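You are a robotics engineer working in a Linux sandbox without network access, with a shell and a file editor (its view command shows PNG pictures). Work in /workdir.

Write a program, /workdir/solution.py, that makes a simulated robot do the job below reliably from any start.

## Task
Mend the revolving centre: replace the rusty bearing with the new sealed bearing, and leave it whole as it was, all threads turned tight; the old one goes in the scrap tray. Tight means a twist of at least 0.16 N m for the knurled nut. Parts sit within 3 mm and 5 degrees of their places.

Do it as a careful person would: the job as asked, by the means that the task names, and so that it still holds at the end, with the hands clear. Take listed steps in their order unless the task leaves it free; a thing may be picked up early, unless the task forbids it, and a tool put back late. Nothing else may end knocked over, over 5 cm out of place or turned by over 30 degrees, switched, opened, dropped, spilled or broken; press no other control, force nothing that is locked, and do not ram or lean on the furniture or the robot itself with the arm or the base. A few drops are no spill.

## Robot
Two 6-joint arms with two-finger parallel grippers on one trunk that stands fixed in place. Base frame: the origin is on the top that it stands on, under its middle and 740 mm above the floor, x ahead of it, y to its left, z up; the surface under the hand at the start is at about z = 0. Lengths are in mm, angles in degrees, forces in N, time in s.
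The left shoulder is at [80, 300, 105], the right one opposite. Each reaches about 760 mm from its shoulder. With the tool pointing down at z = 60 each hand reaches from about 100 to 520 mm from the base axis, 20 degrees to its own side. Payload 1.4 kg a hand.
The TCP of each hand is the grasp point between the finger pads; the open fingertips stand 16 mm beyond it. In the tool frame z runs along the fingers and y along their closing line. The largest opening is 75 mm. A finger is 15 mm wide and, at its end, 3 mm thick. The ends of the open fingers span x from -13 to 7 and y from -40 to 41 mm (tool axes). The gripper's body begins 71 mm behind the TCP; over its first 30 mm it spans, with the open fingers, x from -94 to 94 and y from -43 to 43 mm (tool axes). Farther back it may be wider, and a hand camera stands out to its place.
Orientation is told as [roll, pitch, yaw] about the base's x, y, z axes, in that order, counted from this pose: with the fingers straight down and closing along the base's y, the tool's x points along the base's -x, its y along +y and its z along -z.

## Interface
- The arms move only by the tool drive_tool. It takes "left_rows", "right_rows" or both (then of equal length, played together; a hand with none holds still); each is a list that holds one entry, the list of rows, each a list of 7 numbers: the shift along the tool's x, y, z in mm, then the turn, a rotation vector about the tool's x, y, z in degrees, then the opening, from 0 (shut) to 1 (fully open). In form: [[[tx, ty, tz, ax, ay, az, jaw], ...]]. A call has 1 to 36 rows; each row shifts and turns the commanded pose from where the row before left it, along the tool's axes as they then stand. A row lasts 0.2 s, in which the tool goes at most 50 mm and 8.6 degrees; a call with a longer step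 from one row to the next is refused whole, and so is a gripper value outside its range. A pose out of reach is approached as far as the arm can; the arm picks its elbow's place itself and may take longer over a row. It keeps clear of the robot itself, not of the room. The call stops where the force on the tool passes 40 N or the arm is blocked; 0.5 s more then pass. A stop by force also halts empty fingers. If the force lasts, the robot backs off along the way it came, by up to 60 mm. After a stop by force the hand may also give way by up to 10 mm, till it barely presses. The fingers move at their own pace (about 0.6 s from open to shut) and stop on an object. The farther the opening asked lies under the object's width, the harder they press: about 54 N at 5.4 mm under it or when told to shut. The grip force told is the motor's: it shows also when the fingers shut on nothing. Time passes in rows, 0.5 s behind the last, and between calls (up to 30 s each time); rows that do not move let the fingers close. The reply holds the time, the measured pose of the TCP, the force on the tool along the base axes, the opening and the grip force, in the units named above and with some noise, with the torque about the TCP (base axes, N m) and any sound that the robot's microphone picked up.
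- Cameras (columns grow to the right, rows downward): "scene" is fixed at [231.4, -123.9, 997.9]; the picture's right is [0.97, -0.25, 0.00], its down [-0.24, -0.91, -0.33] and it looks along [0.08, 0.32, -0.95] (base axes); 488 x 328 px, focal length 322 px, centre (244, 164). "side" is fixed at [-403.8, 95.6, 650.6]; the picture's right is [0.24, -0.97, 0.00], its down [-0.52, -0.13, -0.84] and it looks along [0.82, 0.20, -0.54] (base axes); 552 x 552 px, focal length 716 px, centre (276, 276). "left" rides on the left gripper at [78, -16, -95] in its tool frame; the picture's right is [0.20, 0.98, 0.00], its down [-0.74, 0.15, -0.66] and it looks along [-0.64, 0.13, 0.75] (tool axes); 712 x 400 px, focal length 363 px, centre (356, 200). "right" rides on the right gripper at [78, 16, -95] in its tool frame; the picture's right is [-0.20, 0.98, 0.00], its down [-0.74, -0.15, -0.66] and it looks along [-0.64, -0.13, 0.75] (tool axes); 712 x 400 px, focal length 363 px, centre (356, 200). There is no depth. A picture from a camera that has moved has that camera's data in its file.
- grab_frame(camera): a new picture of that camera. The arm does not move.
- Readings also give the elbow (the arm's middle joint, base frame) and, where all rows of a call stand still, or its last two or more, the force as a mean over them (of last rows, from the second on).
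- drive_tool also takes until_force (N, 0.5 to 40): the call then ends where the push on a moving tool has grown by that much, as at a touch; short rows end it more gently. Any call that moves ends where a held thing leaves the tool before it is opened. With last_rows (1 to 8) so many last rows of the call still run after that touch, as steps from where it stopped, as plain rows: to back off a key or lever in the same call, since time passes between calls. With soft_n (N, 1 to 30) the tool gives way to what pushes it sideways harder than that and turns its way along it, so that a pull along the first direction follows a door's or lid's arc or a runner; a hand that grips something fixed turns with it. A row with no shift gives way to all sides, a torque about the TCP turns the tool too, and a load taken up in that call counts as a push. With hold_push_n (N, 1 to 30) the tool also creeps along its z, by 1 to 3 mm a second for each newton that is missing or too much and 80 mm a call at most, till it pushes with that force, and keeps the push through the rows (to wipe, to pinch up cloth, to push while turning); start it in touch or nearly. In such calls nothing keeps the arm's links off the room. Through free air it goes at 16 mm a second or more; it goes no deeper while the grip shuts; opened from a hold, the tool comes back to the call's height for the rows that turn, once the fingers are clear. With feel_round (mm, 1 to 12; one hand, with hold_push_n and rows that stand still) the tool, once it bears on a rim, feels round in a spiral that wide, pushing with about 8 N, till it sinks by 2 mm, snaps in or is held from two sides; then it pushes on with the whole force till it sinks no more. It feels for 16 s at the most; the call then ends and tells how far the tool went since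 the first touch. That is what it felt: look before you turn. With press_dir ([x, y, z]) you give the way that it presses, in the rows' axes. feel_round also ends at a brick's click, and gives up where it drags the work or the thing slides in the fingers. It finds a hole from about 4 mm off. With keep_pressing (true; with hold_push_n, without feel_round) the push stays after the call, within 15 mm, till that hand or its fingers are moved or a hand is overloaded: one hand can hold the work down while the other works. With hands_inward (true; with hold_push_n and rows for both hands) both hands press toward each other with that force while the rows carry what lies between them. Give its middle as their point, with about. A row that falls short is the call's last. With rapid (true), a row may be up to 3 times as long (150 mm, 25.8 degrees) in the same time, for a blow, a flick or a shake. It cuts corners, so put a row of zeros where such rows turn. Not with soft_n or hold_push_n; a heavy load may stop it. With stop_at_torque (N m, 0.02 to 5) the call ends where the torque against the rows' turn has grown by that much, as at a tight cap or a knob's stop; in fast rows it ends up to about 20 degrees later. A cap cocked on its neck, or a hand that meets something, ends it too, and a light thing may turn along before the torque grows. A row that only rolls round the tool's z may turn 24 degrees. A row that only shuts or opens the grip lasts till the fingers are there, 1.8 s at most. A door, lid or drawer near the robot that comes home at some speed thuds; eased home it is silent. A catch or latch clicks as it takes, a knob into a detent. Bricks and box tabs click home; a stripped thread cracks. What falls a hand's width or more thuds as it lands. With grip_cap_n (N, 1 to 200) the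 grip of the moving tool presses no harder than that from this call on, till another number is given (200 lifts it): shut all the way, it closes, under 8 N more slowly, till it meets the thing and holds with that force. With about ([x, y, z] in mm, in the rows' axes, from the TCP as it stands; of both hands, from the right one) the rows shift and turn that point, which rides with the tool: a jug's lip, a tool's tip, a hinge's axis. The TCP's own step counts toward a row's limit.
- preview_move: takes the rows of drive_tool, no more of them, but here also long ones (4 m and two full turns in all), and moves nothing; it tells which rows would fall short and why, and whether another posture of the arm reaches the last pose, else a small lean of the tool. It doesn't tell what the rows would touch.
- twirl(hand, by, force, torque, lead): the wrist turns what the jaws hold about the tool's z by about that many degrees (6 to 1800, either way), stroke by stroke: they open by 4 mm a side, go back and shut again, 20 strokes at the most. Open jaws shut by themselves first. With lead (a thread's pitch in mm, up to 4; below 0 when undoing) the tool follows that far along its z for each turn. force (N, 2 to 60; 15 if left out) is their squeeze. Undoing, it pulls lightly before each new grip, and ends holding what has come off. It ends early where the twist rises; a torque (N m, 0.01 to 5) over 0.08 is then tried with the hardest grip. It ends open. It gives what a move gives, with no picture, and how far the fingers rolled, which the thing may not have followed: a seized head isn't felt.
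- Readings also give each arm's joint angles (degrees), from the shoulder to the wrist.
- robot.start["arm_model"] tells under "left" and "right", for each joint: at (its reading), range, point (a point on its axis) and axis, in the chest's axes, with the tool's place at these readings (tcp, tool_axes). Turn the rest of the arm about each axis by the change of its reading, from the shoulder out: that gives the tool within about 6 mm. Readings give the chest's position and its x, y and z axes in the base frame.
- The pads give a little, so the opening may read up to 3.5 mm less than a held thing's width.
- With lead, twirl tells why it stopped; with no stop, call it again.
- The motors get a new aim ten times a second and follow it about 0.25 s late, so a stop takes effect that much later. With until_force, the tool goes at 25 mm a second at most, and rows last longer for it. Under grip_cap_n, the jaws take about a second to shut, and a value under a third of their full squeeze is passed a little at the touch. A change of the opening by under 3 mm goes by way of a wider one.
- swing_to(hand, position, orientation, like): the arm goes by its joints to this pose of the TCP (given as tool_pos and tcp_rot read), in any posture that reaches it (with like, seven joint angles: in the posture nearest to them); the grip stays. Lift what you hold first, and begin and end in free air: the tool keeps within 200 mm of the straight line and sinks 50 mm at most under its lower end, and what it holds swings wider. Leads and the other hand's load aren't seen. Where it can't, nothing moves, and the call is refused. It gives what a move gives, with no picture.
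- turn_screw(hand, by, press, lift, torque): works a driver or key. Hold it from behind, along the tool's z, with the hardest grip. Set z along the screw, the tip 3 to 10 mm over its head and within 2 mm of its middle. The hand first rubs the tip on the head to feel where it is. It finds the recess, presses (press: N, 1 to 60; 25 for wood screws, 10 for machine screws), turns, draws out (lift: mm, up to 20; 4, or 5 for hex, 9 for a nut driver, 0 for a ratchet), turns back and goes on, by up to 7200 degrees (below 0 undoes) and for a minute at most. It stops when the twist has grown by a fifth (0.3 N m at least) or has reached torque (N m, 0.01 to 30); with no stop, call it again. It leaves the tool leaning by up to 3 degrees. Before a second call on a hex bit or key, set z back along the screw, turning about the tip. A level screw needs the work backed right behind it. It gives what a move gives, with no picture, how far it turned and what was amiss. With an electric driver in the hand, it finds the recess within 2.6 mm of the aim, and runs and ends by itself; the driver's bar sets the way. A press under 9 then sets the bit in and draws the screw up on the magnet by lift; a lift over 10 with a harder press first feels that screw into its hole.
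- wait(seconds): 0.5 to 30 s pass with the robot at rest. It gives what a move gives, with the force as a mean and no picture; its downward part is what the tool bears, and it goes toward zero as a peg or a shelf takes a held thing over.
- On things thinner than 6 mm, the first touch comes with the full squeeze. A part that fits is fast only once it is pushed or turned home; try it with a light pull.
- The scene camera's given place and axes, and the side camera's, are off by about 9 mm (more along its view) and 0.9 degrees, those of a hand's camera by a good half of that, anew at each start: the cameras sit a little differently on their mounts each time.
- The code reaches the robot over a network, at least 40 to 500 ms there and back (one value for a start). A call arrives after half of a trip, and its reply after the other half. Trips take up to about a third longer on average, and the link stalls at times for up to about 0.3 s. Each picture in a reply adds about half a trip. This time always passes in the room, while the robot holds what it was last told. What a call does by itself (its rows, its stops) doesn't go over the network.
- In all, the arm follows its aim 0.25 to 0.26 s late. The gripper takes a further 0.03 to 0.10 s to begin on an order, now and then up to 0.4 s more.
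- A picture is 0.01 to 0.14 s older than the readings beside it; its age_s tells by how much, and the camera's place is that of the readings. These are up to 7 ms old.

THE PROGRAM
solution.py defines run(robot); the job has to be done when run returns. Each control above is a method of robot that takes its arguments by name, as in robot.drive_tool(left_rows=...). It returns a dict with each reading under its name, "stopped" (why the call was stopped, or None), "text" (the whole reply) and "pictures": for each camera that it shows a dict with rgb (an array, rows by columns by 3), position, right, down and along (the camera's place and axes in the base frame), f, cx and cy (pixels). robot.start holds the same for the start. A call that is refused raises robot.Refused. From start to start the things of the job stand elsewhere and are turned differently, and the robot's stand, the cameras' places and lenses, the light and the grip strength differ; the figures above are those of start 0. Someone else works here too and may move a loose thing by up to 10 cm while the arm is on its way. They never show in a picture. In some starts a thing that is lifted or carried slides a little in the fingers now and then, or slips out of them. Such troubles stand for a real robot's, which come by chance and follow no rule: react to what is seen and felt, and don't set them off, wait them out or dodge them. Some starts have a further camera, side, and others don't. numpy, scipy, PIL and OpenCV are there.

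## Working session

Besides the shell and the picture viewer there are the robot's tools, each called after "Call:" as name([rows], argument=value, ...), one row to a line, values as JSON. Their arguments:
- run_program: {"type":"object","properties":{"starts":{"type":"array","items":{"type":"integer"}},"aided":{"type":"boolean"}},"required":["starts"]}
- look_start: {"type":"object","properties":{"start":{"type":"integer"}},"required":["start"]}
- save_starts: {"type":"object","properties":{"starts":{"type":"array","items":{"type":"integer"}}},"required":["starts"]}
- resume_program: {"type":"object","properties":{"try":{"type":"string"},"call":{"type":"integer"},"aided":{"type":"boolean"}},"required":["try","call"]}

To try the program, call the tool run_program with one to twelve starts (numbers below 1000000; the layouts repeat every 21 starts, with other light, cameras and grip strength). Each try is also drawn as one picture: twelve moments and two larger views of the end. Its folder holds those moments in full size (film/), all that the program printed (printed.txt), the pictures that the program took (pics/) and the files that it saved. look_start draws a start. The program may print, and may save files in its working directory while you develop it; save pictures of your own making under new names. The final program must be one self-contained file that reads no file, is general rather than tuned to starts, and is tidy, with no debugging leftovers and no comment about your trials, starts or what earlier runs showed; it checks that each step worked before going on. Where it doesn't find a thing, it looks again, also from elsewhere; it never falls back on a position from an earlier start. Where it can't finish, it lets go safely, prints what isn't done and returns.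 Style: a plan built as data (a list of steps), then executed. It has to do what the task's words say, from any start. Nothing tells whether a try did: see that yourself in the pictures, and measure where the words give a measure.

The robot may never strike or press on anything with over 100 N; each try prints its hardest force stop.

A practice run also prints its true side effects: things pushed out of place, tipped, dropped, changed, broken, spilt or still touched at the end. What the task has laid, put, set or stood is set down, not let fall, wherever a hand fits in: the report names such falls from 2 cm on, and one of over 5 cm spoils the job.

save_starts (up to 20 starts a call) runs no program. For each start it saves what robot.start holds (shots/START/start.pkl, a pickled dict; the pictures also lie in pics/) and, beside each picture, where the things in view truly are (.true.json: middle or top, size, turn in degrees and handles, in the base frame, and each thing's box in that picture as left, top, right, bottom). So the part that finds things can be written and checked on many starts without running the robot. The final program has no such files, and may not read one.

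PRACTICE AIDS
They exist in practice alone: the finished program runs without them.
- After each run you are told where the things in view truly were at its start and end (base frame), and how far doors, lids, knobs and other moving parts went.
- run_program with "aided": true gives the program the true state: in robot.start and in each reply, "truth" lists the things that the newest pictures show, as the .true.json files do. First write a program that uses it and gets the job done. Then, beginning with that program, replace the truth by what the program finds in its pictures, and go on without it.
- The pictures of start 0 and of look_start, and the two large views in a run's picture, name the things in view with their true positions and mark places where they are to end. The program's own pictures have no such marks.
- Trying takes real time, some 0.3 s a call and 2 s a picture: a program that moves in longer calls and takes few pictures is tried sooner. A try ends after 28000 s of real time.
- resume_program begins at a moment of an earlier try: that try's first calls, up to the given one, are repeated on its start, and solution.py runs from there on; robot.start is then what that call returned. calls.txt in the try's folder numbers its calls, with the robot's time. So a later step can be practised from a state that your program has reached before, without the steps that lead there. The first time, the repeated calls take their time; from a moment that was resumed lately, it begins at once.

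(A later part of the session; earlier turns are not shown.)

View /workdir/v/m.png

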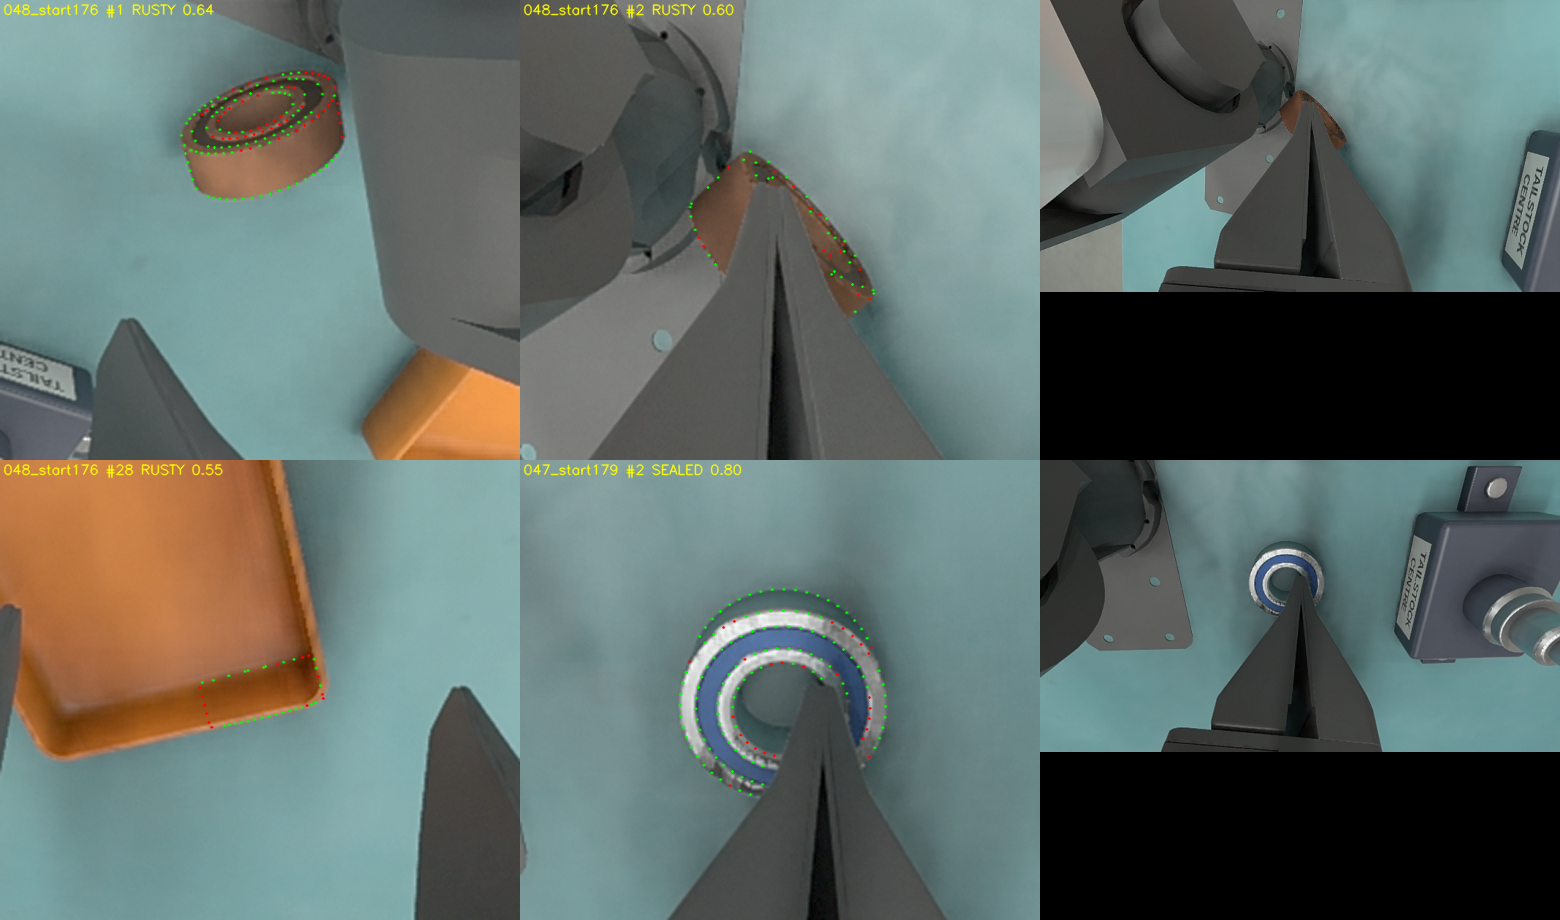

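```bash
cd /workdir && wc -l src/*.py && cat src/f_job.py
```

```text
   78 src/a_geometry.py
  189 src/b_shapes.py
  190 src/c_vision.py
  109 src/c_wmap.py
  339 src/d_arm.py
  121 src/e_room.py
  585 src/f_job.py
 1611 total
# --------------------------------------------------------------------- job

SEATS = {RUSTY: 58.0, SEALED: 58.0, CONE: 59.5, NUT: 99.6}  # the height of each part's bottom on the spindle
HEAD = Stack((CONE, SEATS[CONE]), (NUT, SEATS[NUT]))
WHOLE = Stack((FOOT, 0), (HEAD, 0))
THREAD_START, THREAD_LEAD = 107.3, 1.25
SNUG, TIGHT = 0.2, 0.35  # N m beyond the free-running twist; 0.16 is asked for
LIGHT_GRIP, FIRM_GRIP = 18, 45  # N
NOOKS = [(FOOT, 30, 25), (FOOT, 55, 45), (TRAY, 35, 20)]  # where a part doesn't stand out from afar
COCKED = 15  # a part that is tilted less counts as upright
TIPPING = 44  # a part that is tilted less rights itself on the table
TRIES = 6


class Job:
    """The steps of the repair. One arm moves at a time, while the other waits aside."""

    def __init__(self, robot):
        self.robot = robot
        self.arms = [Arm(robot, side) for side in ("left", "right")]
        self.room = Room(self.arms)
        self.places = self.room.places
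        self.held, self.pitch, self.grasp = None, 0.0, GRASP
        self.fallen, self.scene_shift, self.twists = set(), np.zeros(3), []

    # Moving about

    @property
    def height(self):
        """The height at which a well held part's bottom would be."""
        return (self.arm.tool @ GRASP)[2, 3]

    @property
    def askew(self):
        return abs(pitch_of(self.grasp)) > 8

    @property
    def worker(self):
        return self.nearest_arm(self.places[FOOT])

    def nearest_arm(self, where):
        return min(self.arms, key=lambda arm: apart(arm.root, where))

    def use(self, arm):
        if arm is not self.arm:
            self.withdraw()
            self.arm = arm

    def rise(self):
        """Lift the hand, and turn it upright once it is clear of the table."""
        here, yaw, z = self.arm.tool @ GRASP, self.arm.yaw, TRAVEL
        for _ in range(3):
            if self.height < TRAVEL - 10:
                goals = [shifted(self.arm.tool, (HOVER - self.height) * UP), self.arm.above(here, z, yaw)]
                hover = self.height < HOVER and np.isfinite(self.room.clearance(self.arm, goals))
                self.arm.move(*goals if hover else goals[1:], pace=12)
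                z += min(TRAVEL - self.height, 12)
        if self.height < TRAVEL - 10:
            self.arm.settle(self.arm.above(here, TRAVEL, yaw), 5)

    def travel(self, where, yaw):
        self.rise()
        if not self.held:
            self.arm.opening = FULL_OPENING
        if not (route := self.room.route(self.arm, where, yaw, TRAVEL + 20 * self.askew)):
            raise Setback("there is no free way")
        self.arm.move(*route, route[-1], pace=25)  # a row at rest lets the arm catch up

    def withdraw(self):
        azimuth = 80 * np.sign(self.arm.root[1, 3])
        self.travel(self.arm.around(azimuth, 160), azimuth)

    def recover(self):
        """After a setback, note a part that was lost and let go of what isn't carried."""
        if self.held and not self.arm.grips(self.held):
            here = self.arm.tool @ GRASP
            over_spindle = apart(here, self.places[FOOT]) < 10
            self.places[self.held] = self.seat(self.held) if over_spindle else self.grounded(here)
            self.fallen.add(self.held)
            self.held, self.grasp = None, GRASP
        if not self.held and self.arm.opening == 0 and self.arm.width > 5:
            self.arm.open(self.arm.width + 20)

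    # Looking

    def view(self):
        """A picture from the hand, which also tells how a held part sits in the fingers."""
        view = self.arm.view()
        if self.held:
            def place(guess):
                slide = pose(guess[:3] * (2.5, 0.7, 2.5), turn((guess[3], 0, 0)))
                return inv(self.arm.mount) @ slide @ pitched(self.pitch + 5 * guess[4])

            fit = view.find(self.held, place, scattered(24, (1, 1, 1, 1, 2)), 25)
            if not self.arm.grips(self.held):
                raise Setback("the part has left the fingers")
            if fit.score > 0.48:
                self.grasp = self.arm.mount @ fit.pose
            view.blockers.append((self.held, inv(self.arm.mount) @ self.grasp))
        return view

    def look_at(self, where, back=45):
        """A picture of the place, best with the hand that far short of it."""
        self.rise()
        for short, turned in product((back, 0, 110), (0, 25, -25, 50, -50, 90, -90)):
            yaw = self.arm.azimuth(where) + turned
            vantage = standing(*where[:2, 3], 0, yaw) @ standing(-short, 0)
            route = apart(vantage, self.arm.root) < Arm.REACH + 30 and self.room.route(self.arm, vantage, yaw)
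            if route and self.arm.faces(route[-1], where):
                self.travel(vantage, yaw)
                return self.view()
        raise Setback("the place can't be looked at")

    def fixed_view(self, camera):
        view = View(self.robot.grab_frame(camera=camera)["pictures"][camera])
        view.pose = shifted(view.pose, self.scene_shift * (camera == "scene"))
        return view

    def overviews(self):
        """Ever more looks at the table: from the fixed cameras, then from each hand."""
        self.withdraw()
        for camera in ("scene", "side"):
            if camera in self.robot.start["pictures"]:
                yield Overview(self.fixed_view(camera))
        for arm, azimuth in product([self.arm] if self.held else self.arms, range(-70, 71, 35)):
            with suppress(Setback):
                self.use(arm)
                yield Overview(self.look_at(arm.around(azimuth, 170)))

    def in_tray(self, where):
        return TRAY in self.places and (np.abs((inv(self.places[TRAY]) @ where)[:2, 3]) < TRAY.HALF - 8).all()

    def grounded(self, where):
        """An upright pose on what lies under the place."""
        on_foot = (np.abs((inv(self.places[FOOT]) @ where)[:2, 3]) < FOOT.BLOCK[:2]).all()
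        return standing(*where[:2, 3], 2 * FOOT.BLOCK[2] if on_foot else TRAY.FLOOR * self.in_tray(where))

    def seat(self, part):
        return shifted(self.places[FOOT], SEATS[part] * UP)

    def mounted(self, part):
        return part in self.places and part.lowest(self.places[part]) > SEATS[part] - 5

    def see_centre(self, view, but=None):
        """Measure the centre's place anew."""
        parts = [(part, SEATS[part]) for part in SEATS if self.mounted(part) and part is not but]
        for doubt in (2, 8):
            found = self.arm.sight(view, Stack((FOOT, 0), (SPINDLE, 0), *parts), self.places[FOOT], doubt,
                                   min(self.height, SPINDLE.height))
            if found is not None:
                self.places[FOOT] = self.places[SPINDLE] = found
                return found
        raise Setback("the centre isn't seen")

    def sight_on_spindle(self, part, view, fallen):
        """The part's pose on the spindle, or None. A fallen part may sit cocked or hang on the tip."""
        def place(guess):
            moved = shifted(expected, guess[:3] * (play, play, 20))
            return inv(view.pose) @ moved @ pose(axes=turn((*20 * fallen * guess[3:], 0)))

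        z = self.places[part][2, 3]
        expected = self.places[part] if fallen else shifted(self.places[FOOT], z * UP)
        play, spacing, slants, kept = (3, 7, (0, 15, 30, 45), 20) if fallen else (0.4, 1.5, (0,), 4)
        guesses = [(0, 0, (height - z) / 20, *rotation / 20) for rotation in tumbles(expected, slants)
                   for height in np.arange(SEATS[part], SPINDLE.height + 1, spacing)]
        fit = view.find(part, place, np.vstack([np.zeros(5), guesses]), int(7 * play), kept)
        found = view.pose @ fit.pose
        likely = fit.score > 0.45 + 0.1 * fallen and norm(fit.guess) < 6
        return found if likely and part.lowest(found) > SEATS[part] - 4 else None

    def sight_loose(self, part, view, doubt, fallen):
        """The pose of a part that lies about, or None. A bearing is the same either way up."""
        found = self.arm.sight(view, part, self.places[part], doubt, fallen=fallen)
        if found is None or self.room.gaps(carry(found, part.middle), part) < 0:
            return None
        redness = view.redness(part, found)
        if redness < 0.08 if part is RUSTY else redness > 0.25:
            return None
        return part.tumbled(found, (180, 0, 0)) if part in (RUSTY, SEALED) and tilt(found) > 100 else found

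    def see(self, part, view, doubt):
        """Measure the part's place anew, near where it is thought to be."""
        if mounted := self.mounted(part):
            view.blockers.append((part, inv(view.pose) @ self.places[part]))
            with suppress(Setback):
                self.see_centre(view, but=part)
            view.blockers.pop()
        else:
            view.blockers.append((Stack((FOOT, 0), (SPINDLE, 0)), inv(view.pose) @ self.places[FOOT]))
        for fallen in (True,) if part in self.fallen else (False, True):
            found = (self.sight_on_spindle(part, view, fallen) if mounted
                     else self.sight_loose(part, view, doubt, fallen))
            if found is not None:
                self.places[part] = found
                return
        del self.places[part]
        raise Setback("the part isn't where it was")

    def held_offset(self):
        """Where the held part's bottom is, counted from the foot of the centre."""
        view = self.view()
        centre = self.see_centre(view)
        return (view.pose @ inv(self.arm.mount) @ self.grasp - centre)[:3, 3]

    def leads(self, part):
        """The places at which the part may be, the likeliest first."""
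        if part in self.places:
            yield self.places[part]
        yield self.seat(part)
        for overview in self.overviews():
            for merit, where in overview.candidates(part, part)[:3]:
                if merit > 0.2 and self.room.gaps(where[:3, 3] + 5 * UP) > -4:
                    yield self.grounded(where)
        for (thing, *nook), signs in product(NOOKS, product((-1, 1), repeat=2)):
            if thing in self.places:
                yield self.grounded(self.places[thing] @ standing(*np.multiply(nook, signs)))

    def stance(self, part):
        """The best yaw and grasp for gripping the part, or None."""
        def cost(tool):
            across, along = (inv(tool) @ where)[1:3, 2].clip(-1, 1)
            return 1.7 * np.degrees(np.arccos(-along)) + 0.3 * np.degrees(np.arcsin(across)) ** 2

        where = self.places[part]
        if self.mounted(part):
            lengthwise = wrapped(2 * (heading(where[:, 2]) - self.arm.azimuth(where))) / 2
            return self.arm.azimuth(where) + lengthwise * (tilt(where) > COCKED), GRASP
        return self.room.best_stance(self.arm, down_to(self.stand_in(part)), part, cost)

    def stand_in(self, part):
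        """Where an upright part would stand to be gripped at the same point as this one."""
        point = carry(self.places[part] @ inv(GRASP), PINCH) - carry(inv(GRASP), PINCH)
        return standing(*point[:2], max(point[2], part.lowest(self.places[part])))

    def locate(self, part):
        """Find the part, if possible with a hand that can grip it."""
        for lead in self.leads(part):
            self.places[part] = lead
            arms = sorted(self.arms, key=lambda arm: apart(arm.root, lead) - 120 * (arm is self.worker))
            try:
                for arm in arms + arms[:1]:
                    self.use(arm)
                    if self.stance(part):
                        break
                return self.see(part, self.look_at(lead, 20 if self.mounted(part) else 45), 15)
            except Setback as setback:
                print(f"Looking further: {setback}.")
                self.places.pop(part, None)
        raise Setback("the part isn't found")

    def locate_tray(self):
        """Look at the tray from close by, till it is seen where it was expected."""
        overviews = self.overviews()
        for _ in range(10):
            expected = self.places.get(TRAY)
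            if expected is not None:
                overview = Overview(self.look_at(expected, 70))
            elif (overview := next(overviews, None)) is None:
                break
            merit, found = overview.tray()
            self.places.pop(TRAY, None)
            if merit > 0.1:
                self.places[TRAY] = found
                if expected is not None and apart(found, expected) < 20:
                    return found
        raise Setback("the tray isn't found")

    # Handling

    def close_on(self, part, yaw, grasp, lifts):
        """Come down to the part, looking at it from each of these heights over it, and grip it."""
        def goal(lift):
            return at(shifted(self.stand_in(part), (lift + abs(pitch_of(grasp)) / 15) * UP), yaw, grasp)

        for lift in lifts:
            self.arm.settle(goal(lift), 2.5 + lift / 10)
            self.see(part, self.view(), 2 + lift / 10)
        self.arm.settle(goal(0), 1.3)
        between = inv(self.arm.tool) @ self.places[part]
        if abs(between[1, 2]) > 0.4:
            raise Setback("the part lies across the fingers")
        self.arm.shut(FIRM_GRIP if part is NUT or tilt(self.places[part]) > 2 * COCKED else LIGHT_GRIP)
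        if not self.arm.grips(part):
            raise Setback("the fingers missed the part")
        self.pitch = pitch_of(between)

    def drag(self, part):
        """Draw the part into the open, with the shut fingertips in its bore or on its top."""
        def stops():
            where = self.places[part]
            touch = standing(*carry(where, part.middle)[:2], part.highest(where) - 13)
            return [shifted(touch, step) for step in (pull + 35 * UP, 22 * UP, 0 * UP, pull)]

        self.arm.shut(LIGHT_GRIP)
        pull = self.room.way_out(part, self.room.free_spot([self.arm], False))
        stance = self.room.best_stance(self.arm, stops(), part, lambda tool: 0.3 * tilt(tool @ GRASP), (0, 28, -28))
        if not stance:
            raise Setback("there is no room for the hand")
        self.travel(stops()[0], stance[0])
        self.arm.shut(LIGHT_GRIP)
        self.arm.move(at(stops()[0], *stance), pace=12)
        for doubt in (10, 4):
            self.arm.settle(at(stops()[1], *stance), 2.5)
            self.see(part, self.view(), doubt)
        for stop in stops()[2:]:
            self.arm.ease(at(stop, *stance), pace=2.5)
        self.places[part] = shifted(self.places[part], pull)
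        self.rise()

    def pick_up(self, part):
        """Lift the part, or drag it to a better place if the hand has no room to grip it."""
        self.locate(part)
        where, mounted = self.stand_in(part), self.mounted(part)
        if not (stance := self.stance(part)):
            return self.drag(part)
        self.travel(where, stance[0])
        if mounted and part is NUT:
            self.unscrew()
        else:
            self.close_on(part, *stance, (35, 0) if mounted else (HOVER + 5, 20, 0))
        self.held, self.grasp, where = part, pitched(self.pitch), self.places.pop(part)
        self.fallen.discard(part)
        if mounted:
            self.arm.ease(over(where, TRAVEL, self.arm.yaw), pace=2.5)
        self.rise()

    def take(self, part):
        """Get the part squarely into the hand that works on the centre, by way of the table if need be."""
        for _ in range(TRIES):
            if self.held is part and self.arm is self.worker and not self.askew:
                return
            if self.held:
                self.park()
            self.pick_up(part)
        raise Setback("the part doesn't come to sit squarely in the fingers")

    def lower(self, start, gap):
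        """Ease the tool down from the start till the held part rests, which it should after that gap."""
        heights = [self.height]
        for depth in np.arange(5, gap + 35, 5):
            self.arm.ease(shifted(start, -depth * UP))
            heights.append(self.height)
            if len(heights) > 3 and heights[-3] - heights[-1] < 3:
                return
        raise Setback("the part finds no rest")

    def let_go(self, where):
        part, self.held, self.grasp = self.held, None, GRASP
        self.places[part] = where
        self.arm.open(2 * part.radius + 20)
        self.see(part, self.view(), 8 if part in self.fallen else 4)

    def set_down(self, where, on=None):
        """Set the held part down there, as upright as the hand can turn it, else crosswise for the next grip."""
        def goal(lift):
            tool = over(where, 0, *stance)
            return shifted(tool, (where[2, 3] + lift - self.held.lowest(tool @ self.grasp)) * UP)

        def cost(tool):
            angle = tilt(tool @ self.grasp)
            rest = self.held.flank * (angle > TIPPING)
            lengthwise = abs(tool[:3, 1] @ toward(self.arm.azimuth(where) + 90))
            return 1.7 * abs(angle - rest) + rest * (1.7 + 0.3 * lengthwise)

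        righted = inv(pitched(np.clip(pitch_of(self.grasp), min(PITCHES), max(PITCHES)))) @ self.grasp
        stops = down_to(shifted(where, -self.held.lowest(righted) * UP))
        if not (stance := self.room.best_stance(self.arm, stops, on, cost)):
            raise Setback("there is no room for the hand")
        self.travel(where, stance[0])
        self.arm.move(goal(HOVER - 10), pace=15)
        self.view()
        self.arm.move(goal(12), pace=6)
        self.lower(goal(12), 12)
        resting = self.arm.tool @ self.grasp
        if self.held.lowest(resting) > where[2, 3] + 12:
            raise Setback("something lies under the part")
        if tilt(resting) > COCKED:
            self.fallen.add(self.held)
        self.let_go(standing(*carry(resting, self.held.middle)[:2], where[2, 3]))

    def park(self):
        """Set the held part down on a bare spot of the table."""
        for _ in range(5):
            spot = self.room.free_spot({self.arm, self.worker}, self.askew)
            self.room.tried.append(spot)
            if Overview(self.look_at(spot)).bare(spot):
                self.set_down(spot)
                return self.room.tried.clear()
        raise Setback("no bare spot is found")

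    # The nut

    def swing(self, z, way, start=-90, end=90):
        """Turn the hand about the spindle, along the thread if it grips: way 1 undoes, way -1 tightens."""
        centre, climb = self.places[FOOT], THREAD_LEAD / 360 * (self.arm.opening == 0)
        self.arm.move(*[over(centre, z + way * (angle + 90) * climb, self.arm.azimuth(centre) + way * angle, self.grasp)
                        for angle in np.r_[start + 30:end:30, end]])

    def strokes(self, way):
        """Grip the nut again and again for half a turn that way. Gives its height each time."""
        yaw = self.arm.azimuth(self.places[FOOT]) - 90 * way
        self.travel(self.places[FOOT], yaw)
        self.close_on(NUT, yaw, GRASP, (18, 0))
        for _ in range(22):
            z = self.places[NUT][2, 3]
            yield z
            self.arm.open(2 * NUT.radius + 20)
            self.swing(z + 1, -way)
            self.close_on(NUT, yaw, GRASP, (0,))
        raise Setback("the nut doesn't follow its thread")

    def comes_off(self):
        """Whether the gripped nut follows a light pull."""
        before = self.height
        self.arm.ease(over(self.places[FOOT], before + 12, self.arm.yaw))
        return self.height > before + 4

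    def unscrew(self):
        for z in self.strokes(1):
            self.swing(z, 1)
            if z > THREAD_START - 2 and self.comes_off():
                return

    def tighten(self):
        """Run the nut down in steps, shorter near its seat, till the twist has risen and stays up."""
        self.mount(NUT)
        for z in self.strokes(-1):
            angle, felt = -90, 0
            while angle < 90 or felt:
                step = 3 if felt else 10 if z < SEATS[NUT] + 1.3 else 30
                self.swing(z, -1, angle, angle + step)
                self.twists.append(self.arm.reading("wrist_torque")[2])
                angle, twist = angle + step, self.twists[-1] - np.median(self.twists)
                felt = felt + 1 if twist > SNUG and angle < 105 else 0
                if felt > 10 or felt > 1 and twist > TIGHT:
                    self.arm.open(2 * NUT.radius + 20)
                    return self.check_nut()

    def check_nut(self):
        self.locate(NUT)
        if abs(self.places[NUT][2, 3] - SEATS[NUT]) > 1.5:
            raise Setback("the nut isn't on its seat")

    # Steps

    def survey(self):
        """Take both arms out of the way, find the centre, and note what else stands on the table."""
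        scenes = [Overview(View(self.robot.start["pictures"]["scene"]))]
        self.note_things(scenes)
        for self.arm in self.arms:
            self.withdraw()
        scenes.append(Overview(self.fixed_view("scene")))
        self.note_things(scenes)
        for overviews in chain([scenes], zip(self.overviews())):
            for lead in self.centre_leads(overviews):
                try:
                    centre = self.find_centre(lead)
                except Setback as setback:
                    print(f"Looking further: {setback}.")
                    continue
                if overviews is scenes:
                    self.scene_shift = (centre - lead)[:3, 3]
                for thing, where in self.places.items():
                    self.places[thing] = shifted(where, self.scene_shift)
                for part in (FOOT, SPINDLE, RUSTY, CONE, NUT):
                    self.places[part] = shifted(centre, SEATS.get(part, 0) * UP)
                return
        raise Setback("the centre isn't found")

    def note_things(self, scenes):
        """Note the likeliest place of each thing that the pictures show."""
        sightings = {LEAFLET: [scene.leaflet() for scene in scenes], TRAY: [scene.tray() for scene in scenes],
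                     SEALED: [candidate for scene in scenes for candidate in scene.candidates(SEALED, SEALED)]}
        for thing, candidates in sightings.items():
            merit, where = max(candidates, key=lambda candidate: candidate[0], default=(0, None))
            if merit > 0.22:
                self.places[thing] = where

    def centre_leads(self, overviews):
        """The places at which the pictures may show the centre, the likeliest first."""
        found = chain(*(overview.candidates(FOOT, WHOLE, range(-90, 90, 15), 24)[:3] for overview in overviews))
        return [lead for merit, lead in sorted(found, key=lambda candidate: -candidate[0])
                if merit > 0.3 and self.room.gaps(lead[:3, 3] + 5 * UP, SEALED) > 0]

    def find_centre(self, lead):
        """The centre's pose near the lead: first its round head, then how its foot is turned, then both."""
        self.use(self.nearest_arm(lead))
        view = self.look_at(lead)
        if (where := self.arm.sight(view, HEAD, lead, 20)) is None:
            raise Setback("no cone head shows there")
        seen = inv(view.pose) @ where
        view.blockers.append((HEAD, seen))
        fit = view.find(FOOT, lambda guess: seen @ standing(*guess * (4, 4, 4, 180)),
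                        np.outer(range(-90, 90, 6), (0, 0, 0, 1 / 180)), 15)
        where = where @ standing(0, 0, 0, 180 * fit.guess[3])
        if fit.score < 0.4 or (where := self.arm.sight(self.look_at(where, 20), WHOLE, where, 5)) is None:
            raise Setback("no foot shows there")
        return where

    def lay_aside(self, part):
        self.take(part)
        self.park()

    def scrap(self, part):
        """Set the part down in the tray, unless it lies there."""
        if not self.held and not self.mounted(part):
            self.locate(part)
            if self.in_tray(self.places[part]) and not (part in self.fallen and self.stance(part)):
                return
        self.take(part)
        self.set_down(shifted(self.locate_tray(), TRAY.FLOOR * UP), TRAY)
        self.locate_tray()
        if not self.in_tray(self.places[part]):
            raise Setback("the part lies beside the tray")

    def mount(self, part):
        """Put the part on the spindle: on its seat, or the nut on the start of its thread."""
        rest = THREAD_START if part is NUT else SEATS[part]
        if not self.held and (part not in self.places or self.mounted(part)):
            self.locate(part)
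            if self.mounted(part) and self.places[part][2, 3] < rest + 1.5:
                return
        self.take(part)
        yaw = self.arm.azimuth(self.places[FOOT]) + 90 * (part is NUT)
        self.travel(self.places[FOOT], yaw)
        self.held_offset()
        if self.askew:
            raise Setback("the part sits askew in the fingers")
        for _ in range(4):
            self.arm.settle(over(self.places[FOOT], SPINDLE.height + 6, yaw, self.grasp), 1.0)
            if norm(self.held_offset()[:2]) < 1:
                break
        self.lower(over(self.places[FOOT], SPINDLE.height + 6, yaw, self.grasp), SPINDLE.height + 6 - rest)
        if self.held_offset()[2] > rest + 1.5:
            self.arm.ease(over(self.places[FOOT], TRAVEL, yaw, self.grasp), pace=2.5)
            raise Setback("the part catches on the spindle")
        if part is NUT:
            self.swing(rest - 5, -1)
            if self.comes_off():
                raise Setback("the nut hasn't caught its thread")
        self.let_go(shifted(self.places[FOOT], rest * UP))
        if self.places[part][2, 3] > rest + 1.5:
            raise Setback("the part stands proud")

    def give_up(self):
        if self.held:
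            self.park()
        self.withdraw()


PLAN = [
    ("find the revolving centre", Job.survey),
    ("unscrew the nut and lay it aside", Job.lay_aside, NUT),
    ("lift the cone head off and lay it aside", Job.lay_aside, CONE),
    ("put the rusty bearing in the scrap tray", Job.scrap, RUSTY),
    ("fit the sealed bearing", Job.mount, SEALED),
    ("put the cone head back", Job.mount, CONE),
    ("put the nut on its thread", Job.mount, NUT),
    ("turn the nut tight", Job.tighten),
    ("check that the rusty bearing is still in the tray", Job.scrap, RUSTY),
    ("take the hand away", Job.withdraw),
]


def attempt(job, name, action, *arguments):
    """Do a step, anew after each setback. Tells whether it worked."""
    for _ in range(TRIES):
        try:
            job.recover()
            action(job, *arguments)
            print(f"Done: {name}.")
            return True
        except (Setback, job.robot.Refused) as setback:
            print(f"Setback in '{name}': {setback}.")
    return False


def run(robot):
    job = Job(robot)
    for index, step in enumerate(PLAN):
        if not attempt(job, *step):
            attempt(job, "let go safely", Job.give_up)
            print("Not done: " + "; ".join(name for name, *_ in PLAN[index:]) + ".")
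            return
```

```bash
cd /workdir && cat src/c_vision.py src/c_wmap.py
```

```text
# ------------------------------------------------------------------ vision

class Fit:
    """A shape fitted to a picture: its pose in the camera's frame and how well it fits."""

    def __init__(self, guess, placed, information, matched, seen):
        self.guess, self.pose, self.information = guess, placed, information
        self.score = matched / (seen + 10)


class View:
    """One picture, with the means to fit shapes to it.

    A fit varies a guess whose entries are standard normal beforehand; the
    function `place` turns the guess into the shape's pose in the camera's frame.
    """
    DIRECTIONS = 16
    RAY_STEPS = np.r_[0.8, 1.5:40:1.5, 40:150:3]

    def __init__(self, picture):
        self.rgb = np.asarray(picture["rgb"], np.float32)
        self.size = np.array(self.rgb.shape[1::-1])
        self.focal, self.centre = picture["f"], np.array([picture["cx"], picture["cy"]]) - 0.5
        axes = np.column_stack([picture["right"], picture["down"], picture["along"]])
        self.pose = pose(picture["position"], Rotation.from_matrix(axes).as_matrix())
        level = np.median(self.rgb[: len(self.rgb) // 2, :, 1]) + 4
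        image = cv2.GaussianBlur(110 * np.sqrt((self.rgb + 4) / level), (0, 0), 0.7)
        self.slopes = [cv2.Scharr(image, -1, *order, scale=1 / 32) for order in ((1, 0), (0, 1))]
        self.blockers = []
        self.responses = {}

    def pixels(self, points):
        """The pixels of points given in the camera's frame."""
        return self.focal * points[..., :2] / np.maximum(points[..., 2:], 1) + self.centre

    def project(self, points):
        return self.pixels(carry(inv(self.pose), points))

    def on_level(self, pixels, z):
        """Where the rays through the pixels meet the height z."""
        flat = (np.asarray(pixels, float) - self.centre) / self.focal
        rays = flat @ self.pose[:3, :2].T + self.pose[:3, 2]
        return self.pose[:3, 3] + rays * (z - self.pose[2, 3]) / np.minimum(rays[..., 2:], -1e-3)

    def within(self, pixels, border=2):
        return ((pixels >= border) & (pixels <= self.size - 1 - border)).all(axis=-1)

    def visible(self, shape, placed, blockers=()):
        """The shape's edges that neither it nor a blocker hides, thinned out where they crowd."""
        eye = inv(placed)[:3, 3]
        edges = shape.edges(eye)
        rays = eye - edges[:, :3]
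        rays /= norm(rays, axis=1, keepdims=True)
        path = edges[:, None, :3] + rays[:, None] * self.RAY_STEPS[:, None]
        hidden = shape.holds(path, -0.05)
        for blocker, where in blockers:
            hidden |= blocker.holds(carry(inv(where) @ placed, path), 1.0)
        shown = ~hidden.any(axis=1)
        crowding = (rays[shown] @ rays[shown].T > np.cos(1.5 / norm(eye))).sum(axis=1)
        return edges[shown][np.arange(len(crowding)) % crowding == 0]

    def blocked(self):
        """Which pixels show a blocker."""
        columns, rows = np.meshgrid(*(np.arange(2, size, 5) for size in self.size))
        rays = np.dstack([(np.dstack([columns, rows]) - self.centre) / self.focal, np.ones(rows.shape)])
        points = rays[:, :, None] * np.arange(40, 170, 3)[:, None]
        mask = np.zeros(rows.shape, np.uint8)
        for blocker, where in self.blockers:
            mask |= blocker.holds(carry(inv(where), points), 3.0).any(axis=-1)
        return cv2.resize(mask, self.rgb.shape[1::-1]) > 0

    def redness(self, part, where):
        """The logarithm of red over blue on a part at that pose."""
        pixels = self.project(carry(where, circle(0.7 * part.radius, 0.7 * part.height)[:, :3]))
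        columns, rows = pixels.clip(0, self.size - 1).astype(int).T
        return np.median(np.log(self.rgb[rows, columns] + 8) @ (1, 0, -1))

    def drawn(self, edges, placed):
        """The pixels of the edges and their inward normals."""
        pixels = self.pixels(carry(placed, edges[:, :3]))
        along = self.pixels(carry(placed, edges[:, :3] + 0.1 * edges[:, 3:6])) - pixels
        return pixels, along[:, ::-1] * (1, -1) / (norm(along, axis=1, keepdims=True) + 1e-9)

    @staticmethod
    def strength(across, along, tones):
        """How much the colour slopes across and along an edge speak for it."""
        plain = norm(across, axis=-1) - norm(along, axis=-1)
        toned = (across * tones).sum(axis=-1) - np.abs((along * tones).sum(axis=-1))
        return np.maximum(np.where(tones.any(axis=-1), toned, plain), 0)

    def nearest_edges(self, pixels, normals, tones, reach):
        """The offset of the picture's edge along each normal, and its strength."""
        steps = np.arange(-reach - 0.5, reach + 0.6, 0.5)
        where = (pixels[:, None] + normals[:, None] * steps[:, None]).astype(np.float32)
        dx, dy = (cv2.remap(slope, where, None, cv2.INTER_CUBIC) for slope in self.slopes)
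        nx, ny, tones = normals[:, :1, None], normals[:, 1:, None], TONES[tones.astype(int), None]
        across = dx * nx + dy * ny
        profile = self.strength(across, 0 * across, tones)
        before, here, after = profile[:, :-2], profile[:, 1:-1], profile[:, 2:]
        strength = self.strength(across, dx * ny - dy * nx, tones)[:, 1:-1]
        strength = strength * ((here >= before) & (here > after))
        offsets = steps[1:-1] + 0.25 * (before - after) / np.minimum(before - 2 * here + after, -1e-6)
        merit = strength / (strength + 4) * np.exp(-(steps[1:-1] / reach) ** 2)
        best = np.arange(len(pixels)), merit.argmax(axis=1)
        return np.clip(offsets[best], -reach, reach), strength[best]

    def response(self, tone, direction):
        """A padded map of how well each pixel suits an edge of that tone and direction."""
        if (tone, direction) not in self.responses:
            angle = 2 * np.pi * direction / self.DIRECTIONS
            cos, sin, (dx, dy) = float(np.cos(angle)), float(np.sin(angle)), self.slopes
            strength = self.strength(dx * cos + dy * sin, dx * sin - dy * cos, np.float32(TONES[tone]))
            response = cv2.GaussianBlur(strength / (strength + 3), (0, 0), 1.0)
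            self.responses[tone, direction] = response
        return self.responses[tone, direction]

    def slide(self, edges, placed, reach):
        """The best shift of the drawn edges within reach pixels, and its merit."""
        pixels, normals = self.drawn(edges, placed)
        directions = np.round(heading(normals.T) / 360 * self.DIRECTIONS).astype(int) % self.DIRECTIONS
        total = np.zeros((2 * reach + 1, 2 * reach + 1), np.float32)
        corners = np.round(pixels).astype(int) - reach
        lows, highs = np.maximum(corners, 0), np.minimum(corners + len(total), self.size)
        for (x, y), (x0, y0), (x1, y1), tone, direction in zip(
                corners.tolist(), lows.tolist(), highs.tolist(), edges[:, 6], directions):
            if x1 > x0 and y1 > y0:
                total[y0 - y:y1 - y, x0 - x:x1 - x] += self.response(int(tone), direction)[y0:y1, x0:x1]
        _, merit, _, best = cv2.minMaxLoc(total)
        return np.array(best) - reach, merit / max(len(edges), 1)

    def motion(self, points, place, guess):
        """How the points' pixels change with each entry of the guess."""
        here = self.pixels(carry(place(guess), points))
        return np.stack([(self.pixels(carry(place(guess + step), points)) - here) / 1e-3
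                         for step in 1e-3 * np.eye(len(guess))], axis=-1)

    def refine(self, shape, place, guess, reaches=(5, 4, 3, 2, 2, 1.5, 1.5)):
        """Pull the shape's edges onto the picture's."""
        unit = np.eye(len(guess))
        for reach in reaches:
            edges = self.visible(shape, place(guess), self.blockers)
            edges = edges[self.within(self.drawn(edges, place(guess))[0])]
            if len(edges) < 12:
                return Fit(guess, place(guess), 0 * unit, 0, 0)
            pixels, normals = self.drawn(edges, place(guess))
            offsets, strength = self.nearest_edges(pixels, normals, edges[:, 6], reach)
            slope = np.einsum("ni,nik->nk", normals, self.motion(edges[:, :3], place, guess))
            trust, step = strength ** 2 / (strength ** 2 + 9), np.zeros(len(guess))
            for scale in (reach, reach / 2, reach / 3, reach / 4):
                weights = 2 * trust / (1 + ((offsets - slope @ step) / scale) ** 2)
                information = slope.T @ (weights[:, None] * slope)
                step = np.linalg.solve(information + unit, slope.T @ (weights * offsets) - guess)
            guess = guess + step
        matched = (np.abs(offsets - slope @ step) < 0.8) & (strength > 1.2)
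        return Fit(guess, place(guess), information, matched.sum(), len(edges))

    def find(self, shape, place, guesses, reach, kept=4):
        """Slide the shape over the picture from each guess, and refine the most promising."""
        trials = []
        for guess in guesses:
            edges = self.visible(shape, place(guess))
            shift, merit = self.slide(edges, place(guess), reach)
            trials.append((merit, guess, edges[::3, :3], shift))
        fits = [self.refine(shape, place, guesses[0])]
        for _, guess, points, shift in sorted(trials, key=lambda trial: -trial[0])[:kept]:
            goal = self.pixels(carry(place(guess), points)) + shift
            for _ in range(3):
                slope = self.motion(points, place, guess).reshape(-1, len(guess)) / 4
                miss = (goal - self.pixels(carry(place(guess), points))).ravel() / 4
                guess = guess + np.linalg.solve(slope.T @ slope + np.eye(len(guess)), slope.T @ miss - guess)
            fits.append(self.refine(shape, place, guess))
        return max(fits, key=lambda fit: fit.score - 0.003 * fit.guess @ fit.guess)


def scattered(count, spread):
    """Guesses to search from: the expected one, then others with that spread."""
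    guesses = np.random.default_rng(0).normal(size=(count, len(spread))) * spread
    guesses[0] = 0
    return guesses


def tumbles(where, slants):
    """Rotations about a pose's x and y that give it each of these tilts, toward all sides."""
    rotations = []
    for slant, yaw in product(slants, range(0, 360, 15)):
        step = where[:3, :3].T @ turn(yaw * UP) @ turn((0, slant, 0))
        rotations.append(tilt(step) * toward(heading(step[:, 2]) + 90)[:2])
    return np.unique(np.round(rotations), axis=0)


class Overview:
    """A picture sorted by colour and laid out over the table, to tell roughly where things are."""
    CELL = 3.0
    GRID = np.stack(np.meshgrid(np.arange(-60, 800, CELL), np.arange(-780, 780, CELL), indexing="ij"), axis=-1)
    # The height at which each thing shows, its inner and outer radius, where table follows, and its colours.
    LOOKS = {FOOT: (35, 0, 36, 68, "dark"), SEALED: (16, 12, 20, 27, "steel"), RUSTY: (12, 10, 19, 29, "rust"),
             NUT: (12, 0, 11, 20, "thing", "glossy"), CONE: (26, 0, 23, 38, "thing", "glossy")}

    def __init__(self, view):
        self.view = view
        red, green, blue = np.moveaxis(np.log(cv2.GaussianBlur(view.rgb, (0, 0), 0.6) + 8), -1, 0)
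        teal, bluish, light = green - red, blue - green, (red + green + blue) / 3
        bare = (teal > 0.6 * np.percentile(teal, 90)) & (np.abs(bluish) < 0.35)
        if not bare.any():
            bare = ~bare
        teal_share = teal / max(np.median(teal[bare]), 0.1)
        bluish, light = bluish - np.median(bluish[bare]), light - np.median(light[bare])
        orange, seal = ramp(teal, -0.3, -0.5), ramp(bluish, 0.1, 0.25) * ramp(light, -0.5, -0.2)
        table = ramp(teal_share, 0.35, 0.65) * (1 - seal) * ramp(light, -1.1, -0.7)
        other, shade = (1 - table) * (1 - orange), ramp(light, -0.15, -0.4)
        self.colours = {"table": table, "thing": 1 - table, "orange": orange, "rust": ramp(teal, -0.05, -0.25),
                        "dark": np.maximum(other * ramp(light, 0.5, 0.2), shade),
                        "glossy": np.maximum(1 - table, shade),
                        "steel": other * ramp(light, -0.6, -0.25), "bright": other * ramp(light, -0.1, 0.25)}
        blocked = view.blocked()
        for colour in self.colours.values():
            colour[blocked] = 0

    def at(self, colour, points):
        """How much of that colour shows at the points; one half outside the picture."""
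        pixels = self.view.project(points).astype(np.float32)
        return cv2.remap(self.colours[colour], pixels, None, cv2.INTER_LINEAR, borderValue=0.5)

    def layer(self, colour, z):
        points = np.dstack([self.GRID, np.full(self.GRID.shape[:2], z)])
        return self.at(colour, points), self.view.within(self.view.project(points), 0)

    def ring_mean(self, layer, inner, outer):
        span = np.arange(-int(outer / self.CELL), int(outer / self.CELL) + 1) * self.CELL
        radius = np.hypot(span[:, None], span)
        ring = np.float32((radius >= inner) & (radius <= outer))
        return cv2.filter2D(layer, -1, ring / ring.sum())

    def spots(self, thing, count):
        """The places whose colours suit the thing best, each with its merit."""
        z, inner, outer, clear, *colours = self.LOOKS[thing]
        table, shown = self.layer("table", z)
        merit = shown * np.max([self.ring_mean(own, inner, outer) * self.ring_mean(table * (1 - own), clear, clear + 10)
                                for own, _ in (self.layer(colour, z) for colour in colours)], axis=0)
        for _ in range(count):
            best = np.unravel_index(merit.argmax(), merit.shape)
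            if merit[best] > 0.2:
                yield float(merit[best]), self.GRID[best]
            merit[norm(self.GRID - self.GRID[best], axis=-1) < 1.3 * clear] = 0

    def on_table(self, fit):
        """The fitted pose, moved along the line of sight onto the table."""
        where = self.view.pose @ fit.pose
        return pose(self.view.on_level(self.view.project(where[:3, 3]), 0), where[:3, :3])

    def candidates(self, thing, shape, yaws=(0,), count=16):
        """The poses at which the thing may stand, each with its merit, the best first."""
        found, guesses = [], np.outer(yaws, (0, 0, 0, 1 / 180))
        for merit, spot in self.spots(thing, count):
            def place(guess):
                return inv(self.view.pose) @ standing(*(*spot, 0, 0) + guess * (30, 30, 8, 180))

            reach = 0.7 * self.LOOKS[thing][3] * self.view.focal / max(place(guesses[0])[2, 3], 150)
            fit = self.view.find(shape, place, guesses, int(reach), kept=2)
            found.append((max(fit.score, merit - 0.5) * merit ** 0.5, self.on_table(fit)))
        return sorted(found, key=lambda candidate: -candidate[0])

    def bare(self, where):
        """Whether nothing but table shows round the place."""
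        things, shown = self.layer("thing", 8)
        return (things * shown)[norm(self.GRID - where[:2, 3], axis=-1) < 48].mean() < 0.04

    def tray(self):
        """The likeliest pose of the tray, with its merit."""
        (orange, _), (table, _) = self.layer("orange", 15), self.layer("table", 15)
        span = np.arange(-36, 37) * self.CELL
        cells = np.stack(np.meshgrid(span, span, indexing="ij"), axis=-1)
        trials = []
        for yaw in range(0, 180, 6):
            inside = ramp((np.abs(cells @ turn((0, 0, yaw))[:2, :2]) - TRAY.HALF).max(axis=-1), 14, -6)
            _, merit, _, (column, row) = cv2.minMaxLoc(cv2.filter2D(orange - table, -1, inside / inside.sum()))
            trials.append((merit, *self.GRID[row, column], 0, yaw))
        merit, *best = max(trials)
        return merit, standing(*best)

    def leaflet(self):
        """The likeliest pose of the leaflet, whose sheet faces the robot, with its merit."""
        cells = self.GRID[::7, ::7].reshape(-1, 2)
        rim = LEAFLET.SIDES[::2, :3]
        middle = rim.mean(axis=0)
        trials = []
        for yaw in range(-180, 1, 6):
            inner, outer = (np.c_[cells, np.zeros(len(cells))][:, None]
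                            + carry(standing(0, 0, 0, yaw), middle + scale * (rim - middle)) for scale in (0.9, 1.12))
            merit = (self.at("bright", inner) * (1 + self.at("table", outer) - self.at("bright", outer))
                     - self.at("table", inner)).mean(axis=1)
            trials.append((merit.max(), *cells[merit.argmax()], yaw))
        _, x, y, yaw = max(trials)
        fit = self.view.find(
            LEAFLET, lambda guess: inv(self.view.pose) @ standing(*(x, y, 0, yaw) + guess * (20, 20, 15, 4)),
            scattered(30, (0, 0, 1, 1)), 12)
        return fit.score, self.on_table(fit)
```

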